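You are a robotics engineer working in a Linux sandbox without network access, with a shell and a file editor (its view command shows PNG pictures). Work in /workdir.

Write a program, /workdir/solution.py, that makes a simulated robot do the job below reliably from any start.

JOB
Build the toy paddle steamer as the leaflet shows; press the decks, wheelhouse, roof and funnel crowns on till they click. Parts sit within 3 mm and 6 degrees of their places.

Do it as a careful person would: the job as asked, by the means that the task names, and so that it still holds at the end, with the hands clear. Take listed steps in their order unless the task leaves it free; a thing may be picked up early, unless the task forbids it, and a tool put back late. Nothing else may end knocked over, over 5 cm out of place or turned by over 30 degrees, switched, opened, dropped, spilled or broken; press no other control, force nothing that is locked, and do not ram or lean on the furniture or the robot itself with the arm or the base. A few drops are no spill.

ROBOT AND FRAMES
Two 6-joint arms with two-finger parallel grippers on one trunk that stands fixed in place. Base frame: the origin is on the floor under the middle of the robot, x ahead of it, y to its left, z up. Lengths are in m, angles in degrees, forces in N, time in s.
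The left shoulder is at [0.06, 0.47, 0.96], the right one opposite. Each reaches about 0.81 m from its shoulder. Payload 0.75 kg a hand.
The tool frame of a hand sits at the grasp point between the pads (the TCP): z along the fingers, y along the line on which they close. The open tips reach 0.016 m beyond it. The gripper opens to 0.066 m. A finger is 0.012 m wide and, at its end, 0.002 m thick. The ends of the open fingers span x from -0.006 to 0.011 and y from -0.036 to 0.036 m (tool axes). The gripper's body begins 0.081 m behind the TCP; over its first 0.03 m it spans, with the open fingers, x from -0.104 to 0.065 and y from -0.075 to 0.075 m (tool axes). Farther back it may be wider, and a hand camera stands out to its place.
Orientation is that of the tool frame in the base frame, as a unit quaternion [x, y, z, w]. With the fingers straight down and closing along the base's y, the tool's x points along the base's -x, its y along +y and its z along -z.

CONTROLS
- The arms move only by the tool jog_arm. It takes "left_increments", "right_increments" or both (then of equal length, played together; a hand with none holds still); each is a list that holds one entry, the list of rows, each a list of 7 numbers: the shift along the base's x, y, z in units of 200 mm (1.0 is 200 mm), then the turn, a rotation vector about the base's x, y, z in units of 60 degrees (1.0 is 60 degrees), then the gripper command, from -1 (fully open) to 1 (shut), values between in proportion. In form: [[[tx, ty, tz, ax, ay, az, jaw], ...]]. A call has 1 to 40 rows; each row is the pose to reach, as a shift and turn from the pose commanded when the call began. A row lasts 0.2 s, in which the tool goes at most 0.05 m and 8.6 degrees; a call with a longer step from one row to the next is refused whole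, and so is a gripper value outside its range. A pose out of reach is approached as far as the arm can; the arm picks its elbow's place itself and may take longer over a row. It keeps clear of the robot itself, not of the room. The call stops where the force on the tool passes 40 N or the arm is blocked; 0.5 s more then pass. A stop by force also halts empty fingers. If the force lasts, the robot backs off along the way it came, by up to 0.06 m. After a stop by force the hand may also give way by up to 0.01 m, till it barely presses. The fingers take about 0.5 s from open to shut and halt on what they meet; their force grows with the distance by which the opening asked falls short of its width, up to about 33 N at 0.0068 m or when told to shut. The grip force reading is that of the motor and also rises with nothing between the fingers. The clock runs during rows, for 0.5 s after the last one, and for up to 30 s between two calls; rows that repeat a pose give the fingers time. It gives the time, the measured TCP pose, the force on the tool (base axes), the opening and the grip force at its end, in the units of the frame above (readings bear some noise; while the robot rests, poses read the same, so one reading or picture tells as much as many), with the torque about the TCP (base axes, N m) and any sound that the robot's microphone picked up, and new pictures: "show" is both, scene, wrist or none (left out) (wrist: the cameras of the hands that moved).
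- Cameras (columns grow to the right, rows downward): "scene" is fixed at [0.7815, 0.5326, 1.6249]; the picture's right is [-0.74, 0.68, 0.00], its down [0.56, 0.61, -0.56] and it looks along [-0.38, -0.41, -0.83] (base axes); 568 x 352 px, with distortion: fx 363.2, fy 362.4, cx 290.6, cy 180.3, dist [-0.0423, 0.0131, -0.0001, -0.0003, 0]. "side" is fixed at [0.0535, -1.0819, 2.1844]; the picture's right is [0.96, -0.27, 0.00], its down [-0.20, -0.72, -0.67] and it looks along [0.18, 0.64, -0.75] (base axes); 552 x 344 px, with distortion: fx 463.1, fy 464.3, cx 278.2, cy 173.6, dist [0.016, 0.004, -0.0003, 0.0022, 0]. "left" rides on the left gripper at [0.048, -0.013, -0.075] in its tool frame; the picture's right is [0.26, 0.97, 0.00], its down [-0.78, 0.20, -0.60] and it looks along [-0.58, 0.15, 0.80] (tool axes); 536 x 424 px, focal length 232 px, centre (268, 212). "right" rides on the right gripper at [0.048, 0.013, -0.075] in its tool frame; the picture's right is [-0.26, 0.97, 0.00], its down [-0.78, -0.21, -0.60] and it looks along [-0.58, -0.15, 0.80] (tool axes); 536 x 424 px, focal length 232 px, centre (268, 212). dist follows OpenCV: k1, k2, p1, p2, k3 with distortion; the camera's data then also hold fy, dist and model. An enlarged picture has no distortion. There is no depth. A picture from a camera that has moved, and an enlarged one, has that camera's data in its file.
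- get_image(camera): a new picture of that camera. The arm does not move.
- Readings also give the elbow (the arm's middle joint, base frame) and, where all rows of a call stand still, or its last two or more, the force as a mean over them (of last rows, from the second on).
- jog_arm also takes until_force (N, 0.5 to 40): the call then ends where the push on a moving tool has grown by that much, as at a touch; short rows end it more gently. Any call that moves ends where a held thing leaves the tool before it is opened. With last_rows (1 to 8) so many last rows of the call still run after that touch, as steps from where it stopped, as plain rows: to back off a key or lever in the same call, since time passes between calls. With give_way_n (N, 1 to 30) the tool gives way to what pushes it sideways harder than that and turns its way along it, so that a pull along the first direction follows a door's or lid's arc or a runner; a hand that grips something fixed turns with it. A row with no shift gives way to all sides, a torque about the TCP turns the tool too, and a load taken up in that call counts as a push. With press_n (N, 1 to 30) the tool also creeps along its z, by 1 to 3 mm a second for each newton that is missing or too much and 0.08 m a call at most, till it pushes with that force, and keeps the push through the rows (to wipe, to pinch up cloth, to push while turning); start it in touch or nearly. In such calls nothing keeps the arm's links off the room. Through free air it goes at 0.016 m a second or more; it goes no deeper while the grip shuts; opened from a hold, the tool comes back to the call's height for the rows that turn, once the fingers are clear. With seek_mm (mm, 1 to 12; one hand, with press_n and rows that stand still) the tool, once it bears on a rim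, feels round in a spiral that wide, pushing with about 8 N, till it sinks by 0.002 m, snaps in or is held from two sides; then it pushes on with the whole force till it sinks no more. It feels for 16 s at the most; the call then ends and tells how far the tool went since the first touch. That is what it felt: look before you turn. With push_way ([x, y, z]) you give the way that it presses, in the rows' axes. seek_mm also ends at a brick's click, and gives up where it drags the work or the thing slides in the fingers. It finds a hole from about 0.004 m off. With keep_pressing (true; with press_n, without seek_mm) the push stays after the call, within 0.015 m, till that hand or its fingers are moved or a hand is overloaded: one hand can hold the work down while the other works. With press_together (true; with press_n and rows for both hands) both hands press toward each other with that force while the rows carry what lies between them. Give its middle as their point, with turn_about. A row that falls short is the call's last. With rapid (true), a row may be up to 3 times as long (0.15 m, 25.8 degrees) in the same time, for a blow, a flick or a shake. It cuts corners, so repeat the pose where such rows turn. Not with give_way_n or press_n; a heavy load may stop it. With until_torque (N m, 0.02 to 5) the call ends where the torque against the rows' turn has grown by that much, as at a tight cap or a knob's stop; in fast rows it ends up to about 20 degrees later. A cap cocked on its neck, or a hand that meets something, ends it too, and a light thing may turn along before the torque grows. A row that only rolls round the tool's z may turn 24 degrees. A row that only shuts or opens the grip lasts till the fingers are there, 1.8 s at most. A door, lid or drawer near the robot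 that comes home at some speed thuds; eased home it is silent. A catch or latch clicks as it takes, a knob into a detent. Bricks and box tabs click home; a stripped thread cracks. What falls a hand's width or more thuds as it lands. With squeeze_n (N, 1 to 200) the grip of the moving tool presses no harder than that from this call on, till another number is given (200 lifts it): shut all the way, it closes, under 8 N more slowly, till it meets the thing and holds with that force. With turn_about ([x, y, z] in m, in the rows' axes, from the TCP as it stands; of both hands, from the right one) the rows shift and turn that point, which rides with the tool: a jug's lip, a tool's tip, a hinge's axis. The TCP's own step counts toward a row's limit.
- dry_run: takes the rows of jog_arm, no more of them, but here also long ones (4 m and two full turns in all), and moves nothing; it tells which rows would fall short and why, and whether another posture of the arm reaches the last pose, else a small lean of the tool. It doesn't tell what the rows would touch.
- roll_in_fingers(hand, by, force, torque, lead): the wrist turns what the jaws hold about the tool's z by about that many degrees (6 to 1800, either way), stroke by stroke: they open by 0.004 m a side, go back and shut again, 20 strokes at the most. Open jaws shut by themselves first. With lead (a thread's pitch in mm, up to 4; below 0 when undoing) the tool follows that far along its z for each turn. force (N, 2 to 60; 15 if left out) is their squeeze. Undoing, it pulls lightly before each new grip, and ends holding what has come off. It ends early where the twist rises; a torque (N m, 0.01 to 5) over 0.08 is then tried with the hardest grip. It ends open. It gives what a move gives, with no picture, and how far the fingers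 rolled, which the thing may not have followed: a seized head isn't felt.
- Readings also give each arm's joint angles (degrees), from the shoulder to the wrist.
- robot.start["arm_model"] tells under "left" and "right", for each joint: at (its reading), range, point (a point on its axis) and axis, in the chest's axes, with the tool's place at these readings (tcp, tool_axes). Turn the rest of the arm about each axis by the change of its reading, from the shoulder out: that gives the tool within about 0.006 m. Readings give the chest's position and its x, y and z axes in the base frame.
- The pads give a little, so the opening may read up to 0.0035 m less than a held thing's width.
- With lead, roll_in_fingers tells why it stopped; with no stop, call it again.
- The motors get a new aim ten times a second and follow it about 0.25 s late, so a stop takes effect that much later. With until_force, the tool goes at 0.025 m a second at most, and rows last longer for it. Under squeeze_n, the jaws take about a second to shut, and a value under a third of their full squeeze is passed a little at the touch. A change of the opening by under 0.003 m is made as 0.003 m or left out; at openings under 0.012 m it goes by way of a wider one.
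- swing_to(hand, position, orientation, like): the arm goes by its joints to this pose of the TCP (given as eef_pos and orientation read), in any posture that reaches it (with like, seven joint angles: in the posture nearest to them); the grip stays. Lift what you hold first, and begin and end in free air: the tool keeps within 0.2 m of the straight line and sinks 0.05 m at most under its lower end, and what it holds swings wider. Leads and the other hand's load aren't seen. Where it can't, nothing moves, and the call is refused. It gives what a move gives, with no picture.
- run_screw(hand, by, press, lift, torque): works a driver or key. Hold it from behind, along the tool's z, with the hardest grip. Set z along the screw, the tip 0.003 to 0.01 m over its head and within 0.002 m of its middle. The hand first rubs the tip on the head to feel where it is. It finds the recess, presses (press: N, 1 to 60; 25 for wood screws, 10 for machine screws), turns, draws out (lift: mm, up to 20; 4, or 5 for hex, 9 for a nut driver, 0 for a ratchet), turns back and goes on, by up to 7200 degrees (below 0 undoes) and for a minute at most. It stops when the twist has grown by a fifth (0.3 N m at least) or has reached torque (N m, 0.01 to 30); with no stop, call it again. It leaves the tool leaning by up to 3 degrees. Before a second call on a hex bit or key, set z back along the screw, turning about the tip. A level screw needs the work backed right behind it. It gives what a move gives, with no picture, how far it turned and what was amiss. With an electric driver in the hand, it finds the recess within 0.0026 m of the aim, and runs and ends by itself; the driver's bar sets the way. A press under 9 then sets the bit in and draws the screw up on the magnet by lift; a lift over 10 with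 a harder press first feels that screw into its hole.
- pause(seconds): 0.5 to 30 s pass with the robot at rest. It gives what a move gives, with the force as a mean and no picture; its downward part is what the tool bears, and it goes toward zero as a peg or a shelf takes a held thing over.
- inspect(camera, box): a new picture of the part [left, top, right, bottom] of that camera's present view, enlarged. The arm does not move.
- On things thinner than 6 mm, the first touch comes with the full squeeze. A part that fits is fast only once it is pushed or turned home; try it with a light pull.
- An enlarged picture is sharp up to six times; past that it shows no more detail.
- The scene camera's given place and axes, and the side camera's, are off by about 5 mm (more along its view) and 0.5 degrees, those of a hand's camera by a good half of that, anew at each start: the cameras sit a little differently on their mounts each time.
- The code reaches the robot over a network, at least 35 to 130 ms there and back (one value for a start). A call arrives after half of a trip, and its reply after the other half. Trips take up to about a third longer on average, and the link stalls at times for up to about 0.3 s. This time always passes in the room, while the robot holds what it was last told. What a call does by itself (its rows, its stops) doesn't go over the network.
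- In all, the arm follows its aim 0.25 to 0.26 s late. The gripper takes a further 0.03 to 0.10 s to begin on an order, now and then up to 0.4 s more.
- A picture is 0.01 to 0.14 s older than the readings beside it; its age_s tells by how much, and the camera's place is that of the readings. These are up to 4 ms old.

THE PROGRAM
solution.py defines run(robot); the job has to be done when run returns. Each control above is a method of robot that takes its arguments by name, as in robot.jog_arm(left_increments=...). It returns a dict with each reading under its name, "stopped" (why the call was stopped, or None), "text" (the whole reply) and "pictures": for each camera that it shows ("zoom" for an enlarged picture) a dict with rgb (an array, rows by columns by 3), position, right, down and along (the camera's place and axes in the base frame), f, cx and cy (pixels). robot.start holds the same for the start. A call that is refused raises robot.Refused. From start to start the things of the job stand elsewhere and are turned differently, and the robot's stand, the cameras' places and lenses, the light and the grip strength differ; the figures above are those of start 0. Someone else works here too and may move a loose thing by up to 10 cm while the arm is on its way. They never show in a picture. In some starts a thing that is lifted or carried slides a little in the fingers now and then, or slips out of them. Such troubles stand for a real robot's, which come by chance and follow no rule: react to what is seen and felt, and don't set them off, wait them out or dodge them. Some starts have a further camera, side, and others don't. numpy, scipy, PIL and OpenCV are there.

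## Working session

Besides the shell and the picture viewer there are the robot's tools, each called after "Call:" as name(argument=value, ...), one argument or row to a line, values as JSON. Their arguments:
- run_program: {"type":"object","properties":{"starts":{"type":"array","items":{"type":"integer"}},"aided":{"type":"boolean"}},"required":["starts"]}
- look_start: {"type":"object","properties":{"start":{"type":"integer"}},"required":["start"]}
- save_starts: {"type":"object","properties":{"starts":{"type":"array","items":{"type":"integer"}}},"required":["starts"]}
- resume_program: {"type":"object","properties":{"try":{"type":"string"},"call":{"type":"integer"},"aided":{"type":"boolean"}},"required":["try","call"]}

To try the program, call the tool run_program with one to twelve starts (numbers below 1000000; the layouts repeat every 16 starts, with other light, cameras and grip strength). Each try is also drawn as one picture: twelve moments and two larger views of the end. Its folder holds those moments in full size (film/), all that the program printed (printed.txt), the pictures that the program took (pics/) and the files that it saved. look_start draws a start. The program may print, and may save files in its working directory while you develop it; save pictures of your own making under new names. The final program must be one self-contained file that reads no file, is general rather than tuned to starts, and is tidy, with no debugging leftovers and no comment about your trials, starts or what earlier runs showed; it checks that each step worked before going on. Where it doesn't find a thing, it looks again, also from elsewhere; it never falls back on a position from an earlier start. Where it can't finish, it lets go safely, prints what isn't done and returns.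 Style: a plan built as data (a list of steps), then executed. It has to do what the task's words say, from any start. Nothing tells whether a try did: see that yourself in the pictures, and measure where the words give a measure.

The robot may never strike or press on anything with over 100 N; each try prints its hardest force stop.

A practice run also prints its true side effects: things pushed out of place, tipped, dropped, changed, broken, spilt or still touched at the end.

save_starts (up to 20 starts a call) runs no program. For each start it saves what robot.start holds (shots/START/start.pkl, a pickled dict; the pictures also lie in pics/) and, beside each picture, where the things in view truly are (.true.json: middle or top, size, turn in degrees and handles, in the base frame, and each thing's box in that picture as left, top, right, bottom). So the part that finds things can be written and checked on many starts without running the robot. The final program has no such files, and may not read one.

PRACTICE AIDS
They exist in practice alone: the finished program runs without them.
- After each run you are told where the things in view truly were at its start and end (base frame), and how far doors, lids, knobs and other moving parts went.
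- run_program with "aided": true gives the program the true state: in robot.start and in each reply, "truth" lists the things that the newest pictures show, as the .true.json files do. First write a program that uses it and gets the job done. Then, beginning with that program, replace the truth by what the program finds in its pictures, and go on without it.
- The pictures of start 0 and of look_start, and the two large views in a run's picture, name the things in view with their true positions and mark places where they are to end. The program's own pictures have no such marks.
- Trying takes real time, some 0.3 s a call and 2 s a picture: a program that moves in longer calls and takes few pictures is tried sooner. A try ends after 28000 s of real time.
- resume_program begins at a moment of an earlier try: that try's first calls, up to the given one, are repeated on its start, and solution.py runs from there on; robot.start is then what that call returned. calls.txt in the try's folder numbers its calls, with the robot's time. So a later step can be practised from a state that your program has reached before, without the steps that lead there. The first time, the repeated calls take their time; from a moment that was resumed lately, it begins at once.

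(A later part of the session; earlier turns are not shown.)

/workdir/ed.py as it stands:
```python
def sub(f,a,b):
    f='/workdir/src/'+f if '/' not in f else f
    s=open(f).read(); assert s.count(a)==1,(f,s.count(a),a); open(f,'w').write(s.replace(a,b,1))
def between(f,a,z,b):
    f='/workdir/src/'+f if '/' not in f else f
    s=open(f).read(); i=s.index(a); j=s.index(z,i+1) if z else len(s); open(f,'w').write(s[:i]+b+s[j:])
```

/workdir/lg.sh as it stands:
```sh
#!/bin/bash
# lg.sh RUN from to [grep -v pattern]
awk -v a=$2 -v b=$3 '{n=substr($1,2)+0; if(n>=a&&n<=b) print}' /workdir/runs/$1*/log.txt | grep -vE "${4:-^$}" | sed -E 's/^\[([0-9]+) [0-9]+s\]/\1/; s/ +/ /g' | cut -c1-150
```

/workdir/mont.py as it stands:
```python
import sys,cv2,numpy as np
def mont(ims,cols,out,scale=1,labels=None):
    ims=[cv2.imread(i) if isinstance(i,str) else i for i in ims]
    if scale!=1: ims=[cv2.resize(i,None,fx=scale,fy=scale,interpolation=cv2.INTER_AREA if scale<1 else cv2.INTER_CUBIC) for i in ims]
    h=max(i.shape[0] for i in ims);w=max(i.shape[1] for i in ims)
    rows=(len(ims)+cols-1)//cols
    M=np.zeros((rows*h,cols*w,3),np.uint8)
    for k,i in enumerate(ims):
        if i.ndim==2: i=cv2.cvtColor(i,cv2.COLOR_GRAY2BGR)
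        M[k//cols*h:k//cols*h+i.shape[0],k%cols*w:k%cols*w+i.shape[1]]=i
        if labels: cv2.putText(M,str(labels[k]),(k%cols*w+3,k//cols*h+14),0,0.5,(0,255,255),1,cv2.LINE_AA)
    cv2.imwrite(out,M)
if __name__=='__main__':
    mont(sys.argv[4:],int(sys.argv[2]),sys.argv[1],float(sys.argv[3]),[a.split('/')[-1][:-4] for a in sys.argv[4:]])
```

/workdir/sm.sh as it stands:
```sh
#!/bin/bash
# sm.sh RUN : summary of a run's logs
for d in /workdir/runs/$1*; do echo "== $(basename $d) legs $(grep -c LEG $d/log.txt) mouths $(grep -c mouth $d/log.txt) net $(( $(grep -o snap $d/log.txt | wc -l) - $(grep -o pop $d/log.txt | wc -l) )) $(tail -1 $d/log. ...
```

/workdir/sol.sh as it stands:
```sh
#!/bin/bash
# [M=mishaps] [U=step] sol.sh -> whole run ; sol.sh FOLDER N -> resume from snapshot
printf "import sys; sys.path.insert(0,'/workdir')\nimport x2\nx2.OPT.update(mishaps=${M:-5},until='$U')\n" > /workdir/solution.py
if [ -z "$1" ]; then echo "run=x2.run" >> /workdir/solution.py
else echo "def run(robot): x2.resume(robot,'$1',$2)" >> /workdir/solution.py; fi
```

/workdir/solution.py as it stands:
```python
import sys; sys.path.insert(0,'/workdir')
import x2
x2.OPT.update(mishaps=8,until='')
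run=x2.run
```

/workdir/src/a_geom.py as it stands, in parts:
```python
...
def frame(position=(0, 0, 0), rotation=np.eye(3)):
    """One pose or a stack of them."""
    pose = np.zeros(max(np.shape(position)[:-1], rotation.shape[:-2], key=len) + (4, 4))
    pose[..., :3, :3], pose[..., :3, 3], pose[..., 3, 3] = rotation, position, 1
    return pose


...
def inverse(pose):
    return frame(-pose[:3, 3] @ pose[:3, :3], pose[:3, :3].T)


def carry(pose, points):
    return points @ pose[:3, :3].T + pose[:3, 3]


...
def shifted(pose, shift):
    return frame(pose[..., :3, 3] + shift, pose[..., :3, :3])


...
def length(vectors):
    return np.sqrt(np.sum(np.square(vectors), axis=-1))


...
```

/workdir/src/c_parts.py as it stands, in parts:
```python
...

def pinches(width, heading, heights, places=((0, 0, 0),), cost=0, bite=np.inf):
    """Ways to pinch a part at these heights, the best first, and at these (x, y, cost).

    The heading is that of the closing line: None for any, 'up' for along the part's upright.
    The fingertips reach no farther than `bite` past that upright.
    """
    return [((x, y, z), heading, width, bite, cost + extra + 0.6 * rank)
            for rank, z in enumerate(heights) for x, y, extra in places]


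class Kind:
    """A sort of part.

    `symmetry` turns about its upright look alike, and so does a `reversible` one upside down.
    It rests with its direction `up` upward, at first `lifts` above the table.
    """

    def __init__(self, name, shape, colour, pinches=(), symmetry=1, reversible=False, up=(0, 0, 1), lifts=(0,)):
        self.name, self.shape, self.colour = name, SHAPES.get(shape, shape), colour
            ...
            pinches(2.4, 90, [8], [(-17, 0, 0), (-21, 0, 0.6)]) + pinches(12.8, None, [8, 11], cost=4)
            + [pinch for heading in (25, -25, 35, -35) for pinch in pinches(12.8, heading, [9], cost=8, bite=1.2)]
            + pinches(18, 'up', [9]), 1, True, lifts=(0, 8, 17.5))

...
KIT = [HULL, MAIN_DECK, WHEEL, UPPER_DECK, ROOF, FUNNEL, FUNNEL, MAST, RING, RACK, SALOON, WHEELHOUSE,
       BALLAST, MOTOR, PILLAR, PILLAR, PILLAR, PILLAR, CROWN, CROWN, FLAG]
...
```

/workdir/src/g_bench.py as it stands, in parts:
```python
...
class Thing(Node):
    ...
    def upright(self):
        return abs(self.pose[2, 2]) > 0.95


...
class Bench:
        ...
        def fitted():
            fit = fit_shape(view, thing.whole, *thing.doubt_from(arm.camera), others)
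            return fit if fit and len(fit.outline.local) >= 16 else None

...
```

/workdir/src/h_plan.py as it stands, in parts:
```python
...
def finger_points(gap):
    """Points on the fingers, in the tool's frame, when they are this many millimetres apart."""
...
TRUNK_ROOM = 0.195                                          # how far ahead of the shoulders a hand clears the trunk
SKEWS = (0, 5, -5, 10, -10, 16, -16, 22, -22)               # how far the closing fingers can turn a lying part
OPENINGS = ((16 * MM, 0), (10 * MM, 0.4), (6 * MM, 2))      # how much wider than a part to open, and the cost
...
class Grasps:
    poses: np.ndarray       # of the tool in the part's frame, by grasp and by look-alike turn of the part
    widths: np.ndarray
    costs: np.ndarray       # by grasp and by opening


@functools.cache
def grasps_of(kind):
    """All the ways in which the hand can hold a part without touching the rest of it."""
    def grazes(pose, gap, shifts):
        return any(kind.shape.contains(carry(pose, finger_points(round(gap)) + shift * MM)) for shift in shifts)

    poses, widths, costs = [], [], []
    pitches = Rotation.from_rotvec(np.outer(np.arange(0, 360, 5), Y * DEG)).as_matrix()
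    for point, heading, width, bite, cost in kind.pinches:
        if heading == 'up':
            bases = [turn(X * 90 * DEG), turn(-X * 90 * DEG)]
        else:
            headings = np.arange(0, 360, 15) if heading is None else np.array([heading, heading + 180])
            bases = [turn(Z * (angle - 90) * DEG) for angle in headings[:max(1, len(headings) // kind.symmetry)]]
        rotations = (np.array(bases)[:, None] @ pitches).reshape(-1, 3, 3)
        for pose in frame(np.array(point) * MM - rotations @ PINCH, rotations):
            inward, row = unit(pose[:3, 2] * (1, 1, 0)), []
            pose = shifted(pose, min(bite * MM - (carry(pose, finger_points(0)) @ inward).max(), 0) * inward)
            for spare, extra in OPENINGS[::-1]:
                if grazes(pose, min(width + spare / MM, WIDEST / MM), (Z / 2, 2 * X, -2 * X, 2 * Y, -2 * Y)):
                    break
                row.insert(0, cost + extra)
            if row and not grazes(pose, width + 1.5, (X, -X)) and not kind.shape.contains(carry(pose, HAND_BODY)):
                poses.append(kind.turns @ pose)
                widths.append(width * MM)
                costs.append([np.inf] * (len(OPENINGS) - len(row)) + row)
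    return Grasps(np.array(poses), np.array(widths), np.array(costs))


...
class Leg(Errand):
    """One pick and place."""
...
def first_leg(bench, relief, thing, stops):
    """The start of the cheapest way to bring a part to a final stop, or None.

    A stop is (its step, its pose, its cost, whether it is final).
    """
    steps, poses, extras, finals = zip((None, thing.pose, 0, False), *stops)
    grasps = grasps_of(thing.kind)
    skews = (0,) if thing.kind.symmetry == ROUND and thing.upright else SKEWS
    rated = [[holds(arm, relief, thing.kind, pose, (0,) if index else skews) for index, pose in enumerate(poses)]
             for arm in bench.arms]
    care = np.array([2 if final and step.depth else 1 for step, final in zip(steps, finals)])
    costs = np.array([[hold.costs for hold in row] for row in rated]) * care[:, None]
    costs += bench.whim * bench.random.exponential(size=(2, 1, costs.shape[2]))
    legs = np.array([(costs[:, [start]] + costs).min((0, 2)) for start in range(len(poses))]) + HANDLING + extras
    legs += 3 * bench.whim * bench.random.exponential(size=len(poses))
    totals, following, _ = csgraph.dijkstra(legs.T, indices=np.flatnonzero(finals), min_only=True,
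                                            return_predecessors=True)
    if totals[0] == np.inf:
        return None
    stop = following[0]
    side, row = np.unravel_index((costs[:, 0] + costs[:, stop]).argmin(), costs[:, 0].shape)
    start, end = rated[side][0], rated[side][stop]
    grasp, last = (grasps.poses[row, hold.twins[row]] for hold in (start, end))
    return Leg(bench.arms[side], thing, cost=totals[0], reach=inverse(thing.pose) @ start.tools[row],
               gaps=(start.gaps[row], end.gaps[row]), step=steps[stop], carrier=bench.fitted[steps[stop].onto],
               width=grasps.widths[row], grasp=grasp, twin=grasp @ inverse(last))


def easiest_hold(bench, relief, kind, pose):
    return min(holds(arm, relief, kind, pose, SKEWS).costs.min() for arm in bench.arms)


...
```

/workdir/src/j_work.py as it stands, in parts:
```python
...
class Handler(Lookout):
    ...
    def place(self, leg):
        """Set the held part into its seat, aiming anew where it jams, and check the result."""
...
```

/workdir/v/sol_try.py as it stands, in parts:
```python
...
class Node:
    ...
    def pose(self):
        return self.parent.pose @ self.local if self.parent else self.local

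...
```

```bash
cd /workdir && cat > e1.py <<'EOF'
from ed import *
between('c_parts.py','def pinches(','class Kind:','''def pinches(width, heading, heights, places=((0, 0, 0),), cost=0, shy=0):
    """Ways to pinch a part at these heights, the best first, and at these (x, y, cost).

    The heading is that of the closing line: None for any, 'up' for along the part's upright.
    Where there is no room for the whole pads, they stay `shy` millimetres short of the place.
    """
    return [((x, y, z), heading, width, shy, cost + extra + 0.6 * rank)
            for rank, z in enumerate(heights) for x, y, extra in places]


''')
sub('c_parts.py','''            + [pinch for heading in (25, -25, 35, -35) for pinch in pinches(12.8, heading, [9], cost=8, bite=1.2)]
''','''            + pinches(12.8, 25, [9], cost=8, shy=3.2) + pinches(12.8, -25, [9], cost=8, shy=3.2)
''')
sub('h_plan.py','''width, bite, cost in''','''width, shy, cost in''')
sub('h_plan.py','''            pose = shifted(pose, min(bite * MM - (carry(pose, finger_points(0)) @ inward).max(), 0) * inward)
''','''            pose = shifted(pose, -shy * MM * inward)
''')
sub('h_plan.py','''    poses, widths, costs = [], [], []
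''','''    poses, widths, costs, sinks = [], [], [], []
''')
sub('h_plan.py','''    return Grasps(np.array(poses), np.array(widths), np.array(costs))
''','''                bite = ((carry(pose, finger_points(0)) - np.array(point) * MM) @ inward).max()
                sinks.append(frame(max(BITE - bite, 0) * inward @ pose[:3, :3]))
    return Grasps(*map(np.array, (poses, widths, costs, sinks)))
''')
sub('h_plan.py','''    costs: np.ndarray       # by grasp and by opening
''','''    costs: np.ndarray       # by grasp and by opening
    sinks: np.ndarray       # how the tool goes on from a shy pose, though the fingertips may then brush something
''')
sub('h_plan.py','''SKEWS = (0''','''BITE = 1.7 * MM                                             # how far the fingertips reach past a pinch at least
SKEWS = (0''')
between('h_plan.py','''    start, end = rated[side][0]''','''def easiest_hold''','''    start, end, sink = rated[side][0], rated[side][stop], grasps.sinks[row]
    grasp, last = (grasps.poses[row, hold.twins[row]] @ sink for hold in (start, end))
    return Leg(bench.arms[side], thing, cost=totals[0], reach=inverse(thing.pose) @ start.tools[row] @ sink,
               gaps=(start.gaps[row], end.gaps[row]), step=steps[stop], carrier=bench.fitted[steps[stop].onto],
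               width=grasps.widths[row], grasp=grasp, twin=grasp @ inverse(last))


''')
EOF
python e1.py;  python t69.py | grep -v "2.4\|18.0"; python - <<'EOF'
from x2 import *
for k in dict.fromkeys(KIT):
    if k.pinches: G=grasps_of(k); print(k.name,len(G.poses),(length(G.sinks[:,:3,3]).max()/MM).round(2),end='; ')
EOF
M=8 ./sol.sh 056_start164 912
```

```text
056_start164 942 [0.708 0.176 0.748] [ 0.29 -0.78 -0.55] gap 4.696574167625935
   (np.float64(12.8), np.False_) best 9.7 [ 0.57 -0.29 -0.77] | least strain 4.6 [ 0.57 -0.29 -0.77] stand 9.7 body 59.1 floor 3.3 21
   (np.float64(12.8), np.True_) best 12.9 [ 0.59 -0.2  -0.78] | least strain 4.5 [ 0.59 -0.2  -0.78] stand 12.5 body 65.0 floor 7.8 8
  tows []
043_start20 900 [0.708 0.171 0.739] [-0.07 -0.76 -0.64] gap 3.9450414477735105
   (np.float64(12.8), np.False_) best inf [0. 0. 0.] | least strain inf [ 0.42 -0.71 -0.57] stand 3.2 body 25.6 floor -0.0 0
   (np.float64(12.8), np.True_) best 26.8 [ 0.57 -0.49 -0.66] | least strain inf [ 0.76 -0.62 -0.18] stand 7.1 body 45.9 floor -20.1 0
  tows []
054_start116 859 [0.703 0.168 0.749] [-0.12  0.82  0.57] gap 5.588945854262257
   (np.float64(12.8), np.False_) best inf [0. 0. 0.] | least strain inf [-0.67 -0.19  0.71] stand -76.6 body -126.5 floor -81.0 0
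   (np.float64(12.8), np.True_) best 25.6 [ 0.54 -0.55 -0.64] | least strain inf [-0.95  0.03  0.32] stand -77.8 body -128.6 floor -57.3 0
  tows []
hull 198 0.0; main deck 162 0.0; paddle wheel 246 0.0; upper deck 1214 0.0; roof 288 0.0; funnel 216 0.0; mast 144 0.0; life ring 216 0.0; saloon 530 0.0; wheelhouse 288 0.0; ballast 288 0.0; motor 288 0.0; pillar 216 0.0; crown 144 0.0; flag 1790 3.2; 
```

Call:
resume_program(
  try="056_start164",
  call=912,
)

```text
start 164: the program ran to its end; ended at 1235 s after 112 calls; force stops 0; side effects: none; picture: runs/057_start164/film.png
truly, at the start (base frame, m): boat hull middle [0.567, -0.097, 0.767], turned -100.0 degrees; ballast bar middle [0.417, 0.06, 0.75], turned -124.0 degrees; clockwork motor middle [0.42, 0.255, 0.753], turned -32.0 degrees; paddle wheel middle [0.425, -0.098, 0.767], turned -98.0 degrees; deck pillar middle [0.394, 0.173, 0.763], turned 171.0 degrees; deck pillar middle [0.508, 0.048, 0.763], turned -148.0 degrees; deck pillar middle [0.427, 0.001, 0.763], turned 26.0 degrees; deck pillar middle [0.455, -0.043, 0.763], turned -110.0 degrees; boat funnel middle [0.589, -0.278, 0.765], turned 164.0 degrees; boat funnel middle [0.534, -0.287, 0.765], turned 77.0 degrees; boat saloon middle [0.479, 0.309, 0.756], turned 172.0 degrees; boat mast middle [0.556, 0.232, 0.794], turned -94.0 degrees; boat flag middle [0.705, 0.172, 0.75], turned 93.0 degrees; life ring middle [0.548, 0.102, 0.772], turned -94.0 degrees; main deck middle [0.641, 0.147, 0.752], turned -99.0 degrees; funnel crown middle [0.354, -0.438, 0.75], turned -143.0 degrees
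truly, at the end (base frame, m): boat hull middle [0.459, -0.152, 0.767], turned 157.0 degrees; ballast bar middle [0.429, -0.14, 0.754], turned 157.0 degrees; clockwork motor middle [0.511, -0.174, 0.758], turned 158.0 degrees; paddle wheel middle [0.573, -0.199, 0.771], turned 157.0 degrees; deck pillar middle [0.421, -0.116, 0.793], turned 92.0 degrees; deck pillar middle [0.406, -0.151, 0.793], turned 147.0 degrees; deck pillar middle [0.53, -0.161, 0.793], turned -43.0 degrees; boat funnel middle [0.471, -0.158, 0.835], turned 158.0 degrees; boat funnel middle [0.502, -0.171, 0.835], turned 66.0 degrees; boat saloon middle [0.468, -0.156, 0.792], turned 158.0 degrees; boat mast middle [0.374, -0.117, 0.812], turned 178.0 degrees; boat flag middle [0.386, -0.122, 0.85], turned 157.0 degrees; life ring middle [0.35, -0.107, 0.783], turned -123.0 degrees; main deck middle [0.464, -0.154, 0.78], turned 157.0 degrees; funnel crown middle [0.471, -0.158, 0.856], turned 82.0 degrees; funnel crown middle [0.502, -0.171, 0.856], turned -165.0 degrees
```

```bash
cd /workdir && ./lg.sh 057_start164 912 1100 adopt | grep -v "approach\|look hull" | cut -c1-150; M=8 U="main deck" ./sol.sh 056_start167 198
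```

```text
912 LEG flag -> table left cost 68.6 tilt 41/18 skew 0 pinch [ 0. -1. 9.] spare [16. 16.] [0.7 0.19] [0.43 0.03] real 10 cpu 11 rss 248
914 JUMP flag 0.96>0.71
914 look flag 0.96 d2.9/18.9
914 MISHAP the flag lies another way round
936 hunt []
936 LEG flag -> table left cost 70.0 tilt 40/16 skew 0 pinch [ 0. -0. 9.] spare [16. 16.] [0.7 0.19] [0.42 0.03] real 44 cpu 19 rss 302
939 JUMP flag 0.85>0.71
939 look flag 0.85 d0.8/3.2
943 JUMP flag 0.79>0.79
943 look flag 0.79 d0.4/1.8
952 look flag 0.77 d0.3/0.3
953 grip 11.7 12.8
955 look flag 0.95 d0.6/2.7
955 inhand [-0.1 -0. 0.6 2.8 1.2 0.3]
958 look flag 0.98 d0.1/0.4
961 look flag 0.98 d0.0/0.2
962 mouth [-1.5 0.3 2.8]
963 down 0.0 [ 0.9 -0.1 0.6] F [-0.5, 1.0, 0.6] 
966 look flag 0.99 d1.0/0.5
966 PLACED table flag [ 0.8 -0.6 -0. ] [ 0.1 -0.5 0. ]
966 LEG flag -> table right cost 41.1 tilt 42/50 skew 0 pinch [ 1. -3. 9.] spare [10. 16.] [0.41 0.02] [ 0.45 -0.33] real 82 cpu 23 rss 302
969 look flag 0.98 d0.7/0.1
971 look flag 0.94 d0.3/0.1
977 look flag 0.92 d0.2/0.0
978 grip 11.4 12.8
980 look flag 0.93 d0.7/0.3
980 inhand [ 0.5 -1.4 -0.1 0.3 -0. 0. ]
983 look flag 0.96 d0.1/0.6
985 look flag 0.95 d0.0/0.2
986 mouth [ 0.7 -0.7 3.8]
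987 down 0.0 [-0.6 -0.8 0.8] F [-2.2, -0.5, 1.5] 
990 look flag 0.99 d0.8/1.1
990 PLACED table flag [-0.1 -0.4 0. ] [-0. 0. -1.1]
990 LEG flag -> flag right cost 5.5 tilt 5/5 skew 0 pinch [-17. -0. 10.] spare [16. 16.] [ 0.43 -0.31] [ 0.39 -0.12] real 114 cpu 25 rss 302
992 look flag 0.97 d1.0/0.4
994 look flag 0.97 d0.3/0.1
998 look flag 0.98 d0.3/0.0
999 grip 1.2999999999999998 2.4
1001 look flag 0.91 d0.9/0.4
1001 inhand [-0.6 0.2 -0.7 -0.4 0. -0.1]
1010 mouth [ 0.1 0.2 19. ]
1012 down 15.3 [-0. -0.2 14.8] F [-0.3, 0.0, 1.1] 
1014 down 11.6 [ 0. -0.2 11.2] F [0.0, 0.9, 1.5] 
1016 down 7.9 [ 0.2 -0.2 7.6] F [1.7, -0.1, 0.5] 
1018 down 4.2 [-0.1 -0.1 3.7] F [-0.8, -1.0, 1.3] 
1020 down 0.5 [ 0.3 -0.1 1.3] F [-0.6, 0.4, 2.8] 
1023 PLACED flag flag [0.3 0.2 1.4] [ 0.1 0.2 -0.4]
```

Call:
resume_program(
  try="056_start167",
  call=198,
)

```text
start 167: the program ran to its end; ended at 318 s after 81 calls; force stops 0; side effects: none; picture: runs/058_start167/film.png
truly, at the start (base frame, m): boat hull middle [0.467, 0.041, 0.759], turned -91.0 degrees; ballast bar middle [0.54, 0.149, 0.742], turned 88.0 degrees; clockwork motor middle [0.31, 0.111, 0.745], turned -151.0 degrees; paddle wheel middle [0.37, -0.023, 0.759], turned -74.0 degrees; deck pillar middle [0.421, 0.4, 0.755], turned -17.0 degrees; deck pillar middle [0.395, 0.156, 0.755], turned -79.0 degrees; deck pillar middle [0.256, 0.369, 0.755], turned 18.0 degrees; deck pillar middle [0.554, 0.069, 0.755], turned 136.0 degrees; boat funnel middle [0.364, 0.045, 0.757], turned 171.0 degrees; boat funnel middle [0.555, 0.006, 0.757], turned 166.0 degrees; boat saloon middle [0.442, 0.327, 0.748], turned -88.0 degrees; boat mast middle [0.372, 0.383, 0.786], turned -90.0 degrees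; boat flag middle [0.294, 0.368, 0.744], turned 72.0 degrees; life ring middle [0.373, 0.253, 0.764], turned -90.0 degrees; main deck middle [0.514, 0.385, 0.744], turned 98.0 degrees; funnel crown middle [0.553, -0.429, 0.742], turned -112.0 degrees
truly, at the end (base frame, m): boat hull middle [0.378, 0.028, 0.759], turned -141.0 degrees; ballast bar middle [0.353, 0.008, 0.746], turned 39.0 degrees; clockwork motor middle [0.421, 0.064, 0.749], turned -141.0 degrees; paddle wheel middle [0.336, 0.171, 0.759], turned 72.0 degrees; deck pillar middle [0.421, 0.4, 0.755], turned -17.0 degrees; deck pillar middle [0.395, 0.156, 0.755], turned -79.0 degrees; deck pillar middle [0.256, 0.369, 0.755], turned 18.0 degrees; deck pillar middle [0.554, 0.069, 0.755], turned 136.0 degrees; boat funnel middle [0.479, 0.235, 0.757], turned -131.0 degrees; boat funnel middle [0.555, 0.006, 0.757], turned 166.0 degrees; boat saloon middle [0.442, 0.327, 0.748], turned -88.0 degrees; boat mast middle [0.372, 0.383, 0.786], turned -90.0 degrees; boat flag middle [0.294, 0.368, 0.744], turned 72.0 degrees; life ring middle [0.373, 0.253, 0.764], turned -90.0 degrees; main deck middle [0.382, 0.032, 0.772], turned -141.0 degrees; funnel crown middle [0.553, -0.429, 0.742], turned -112.0 degrees
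Stopped: dev stop. Not done: paddle wheel, saloon, aft port pillar, aft starboard pillar, forward port pillar, forward starboard pillar, upper deck, aft funnel, forward funnel, wheelhouse, aft crown, forward crown, roof, mast, life ring, flag.
```

```bash
cd /workdir && ./sm.sh 058; cat hunts.py
```

```text
== 058_start167 legs 2 mouths 2 net 1 [278 314s] PLACED main deck main deck [0.2 0.2 0.7] [ 0.1 -0.2 -0. ]
"""Replay a recorded hunt: load(folder, n) -> builder (astray thing removed), views."""
from reg import *
from mont import mont
def load(folder,n):
    log=open(f'runs/{folder}/log.txt').read(); end=min(int(m[1]) for m in re.finditer(r'\[(\d+) \d+s\] hunt',log) if int(m[1])>n)
    kind=KIND[[m[2] for m in re.finditer(r'\[(\d+) \d+s\] LEG (?:TOW )?(.*?) (->|left|right)',log) if int(m[1])<n][-1]]
    k=max(int(f[:-4]) for f in os.listdir(f'runs/{folder}/s') if f[0].isdigit() and int(f[:-4])<=n); b=undump2(f'runs/{folder}/s/{k}.pkl'); b.astray=[]
    t=b.way_back.thing; near=t.middle; b.things.remove(t); views=[]; pend=[]
    for i,(name,kw,out) in enumerate(records(f'runs/{folder}/rec.pkl')):
        if i>end: break
        if i<k: continue
        if name=='jog_arm': b.arms['right_increments' in kw].read(out)
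        elif i>n:
            pend=[out['pictures'][kw['camera']]] if name=='get_image' else pend+[(kw['box'],out['pictures']['zoom'])]
            if len(pend)==3 and kw['box']==[248,0,516,212]:
                arm=b.arms[kw['camera']=='right']; views.append(View(sharpened(pend[0],pend[1:]),b.wood[arm],arm))
    for a in b.arms: a.load=None
    return b,views,kind
def crops(b,views,t,count=4,P=None):
    ims=[]; P=t.middle if P is None else P
    for v in sorted(views,key=lambda v:length(v.camera[:3,3]-P)):
        c=v.project(carry(inverse(v.camera),P))
        if not v.shows(c): continue
        r=int(max(2.2*t.shape.radius,.03)*v.focal/length(v.camera[:3,3]-P)); z=100/r
        im=cv2.resize(cv2.getRectSubPix((v.rgb[...,::-1].clip(0,1)*255).astype(np.uint8),(2*r,2*r),tuple(c)),(200,200))
        o=Outline(v,t.shape,inverse(v.camera)@t.pose,v.scene(o for o in b.things if o is not t))
        for p in (o.pixels-c+r)*z: cv2.circle(im,tuple(p.astype(int).tolist()),1,(255,0,255),-1)
        ims.append(im)
    return (ims+[np.zeros((200,200,3),np.uint8)]*count)[:count]
def one(a):
    f,n=a.split(':'); f=os.path.basename(glob.glob(f'runs/{f}')[0]); b,views,kind=load(f,int(n)); N=[]; b.note=lambda *a:N.append(a); t0=time.time()
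    b.review(views,.7); t=b.things[-1]
    print(a,kind.name,len(views),'views %.0fs'%(time.time()-t0),'missing' if b.missing else (t.middle.round(3),t.pose[2,:3].round(2)),[(x[3][6:],x[4][:3]) for x in N if x[0]=='adopt' and len(x[4]) and np.mean(x[4][:3])>.55][-3:],[x[1] for x in N if x[0]=='GONE'],flush=True)
    return crops(b,views,t)
if __name__=='__main__':
    import multiprocessing as mp
    mont(sum(mp.Pool(2).map(one,sys.argv[1:]),[]),8,'v/a.png')
```

```bash
cd /workdir && L=$(grep "held thing left" runs/05[0-6]*/log.txt runs/04[4-9]*/log.txt | sed -E 's#runs/([^/]*)/log.txt:\[([0-9]+) .*#\1:\2#' | tr '\n' ' '); echo $L; python hunts.py $L | cut -c1-150
```

```text
052_start138:368 054_start101:442 054_start103:498 054_start108:479 054_start108:609 056_start164:787 056_start167:212 056_start168:103 044_start16:700 044_start17:719 045_start19:531 045_start19:692 045_start22:262 049_start100:210 049_start141:149 049_start141:407 049_start141:440
052_start138:368 saloon 4 views 1s (array([0.551, 0.116, 0.753]), array([ 0., -0.,  1.])) [('0.70', array([0.99, 1.  , 0.98]))] []
054_start108:479 upper deck 5 views 2s (array([ 0.52 , -0.199,  0.756]), array([0., 0., 1.])) [('0.70', array([0.82, 0.82, 0.63])), ('0.77', array([0.
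054_start108:609 wheelhouse 5 views 0s (array([ 0.451, -0.329,  0.758]), array([ 0., -0.,  1.])) [('0.70', array([0.82, 0.86, 0.97]))] []
054_start101:442 upper deck 5 views 2s (array([ 0.46 , -0.418,  0.758]), array([0., 0., 1.])) [('0.70', array([0.69, 0.75, 0.71])), ('0.72', array([0.
056_start164:787 roof 5 views 1s (array([ 0.408, -0.212,  0.751]), array([0., 0., 1.])) [('0.70', array([0.97, 0.84, 0.87]))] []
056_start167:212 ballast 5 views 1s (array([ 0.257, -0.102,  0.739]), array([0., 0., 1.])) [('0.70', array([0.83, 0.91, 0.86])), ('0.70', array([0.57,
054_start103:498 funnel 5 views 2s (array([0.429, 0.185, 0.748]), array([0.38, 0.92, 0.02])) [('0.70', array([0.95, 0.97, 0.96]))] []
056_start168:103 ballast 5 views 1s (array([0.338, 0.04 , 0.735]), array([-0., -0.,  1.])) [('0.70', array([0.95, 0.92, 0.93]))] []
044_start17:719 crown 5 views 1s (array([ 0.33 , -0.258,  0.758]), array([ 0.61, -0.79,  0.  ])) [('0.70', array([0.72, 0.72, 0.84])), ('0.79', array(
045_start19:531 upper deck 5 views 1s (array([ 0.497, -0.42 ,  0.755]), array([-0.,  0.,  1.])) [('0.70', array([0.68, 0.61, 0.66])), ('0.70', array([
045_start19:692 crown 5 views 0s (array([ 0.431, -0.305,  0.752]), array([ 0., -0.,  1.])) [('0.70', array([0.78, 0.81, 0.78]))] []
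045_start22:262 main deck 5 views 1s (array([0.576, 0.286, 0.746]), array([-0., -0.,  1.])) [('0.70', array([0.83, 0.89, 0.85])), ('0.85', array([0.68
049_start100:210 main deck 5 views 1s (array([0.535, 0.24 , 0.743]), array([-0., -0.,  1.])) [('0.70', array([0.52, 0.66, 0.72])), ('0.70', array([0.6
049_start141:149 hull 5 views 2s (array([0.433, 0.036, 0.76 ]), array([-0.,  0.,  1.])) [('0.84', array([0.81, 0.87, 0.83])), ('0.84', array([0.8 , 0.
044_start16:700 roof 5 views 8s missing [] []
049_start141:407 pillar 5 views 1s (array([0.396, 0.453, 0.743]), array([ 0.62, -0.79,  0.03])) [('0.70', array([0.91, 0.92, 0.91])), ('0.91', array([
049_start141:440 pillar 5 views 4s (array([0.377, 0.278, 0.775]), array([0., 0., 1.])) [('0.95', array([0.66, 0.76, 0.57])), ('0.95', array([0.75, 0.6
```

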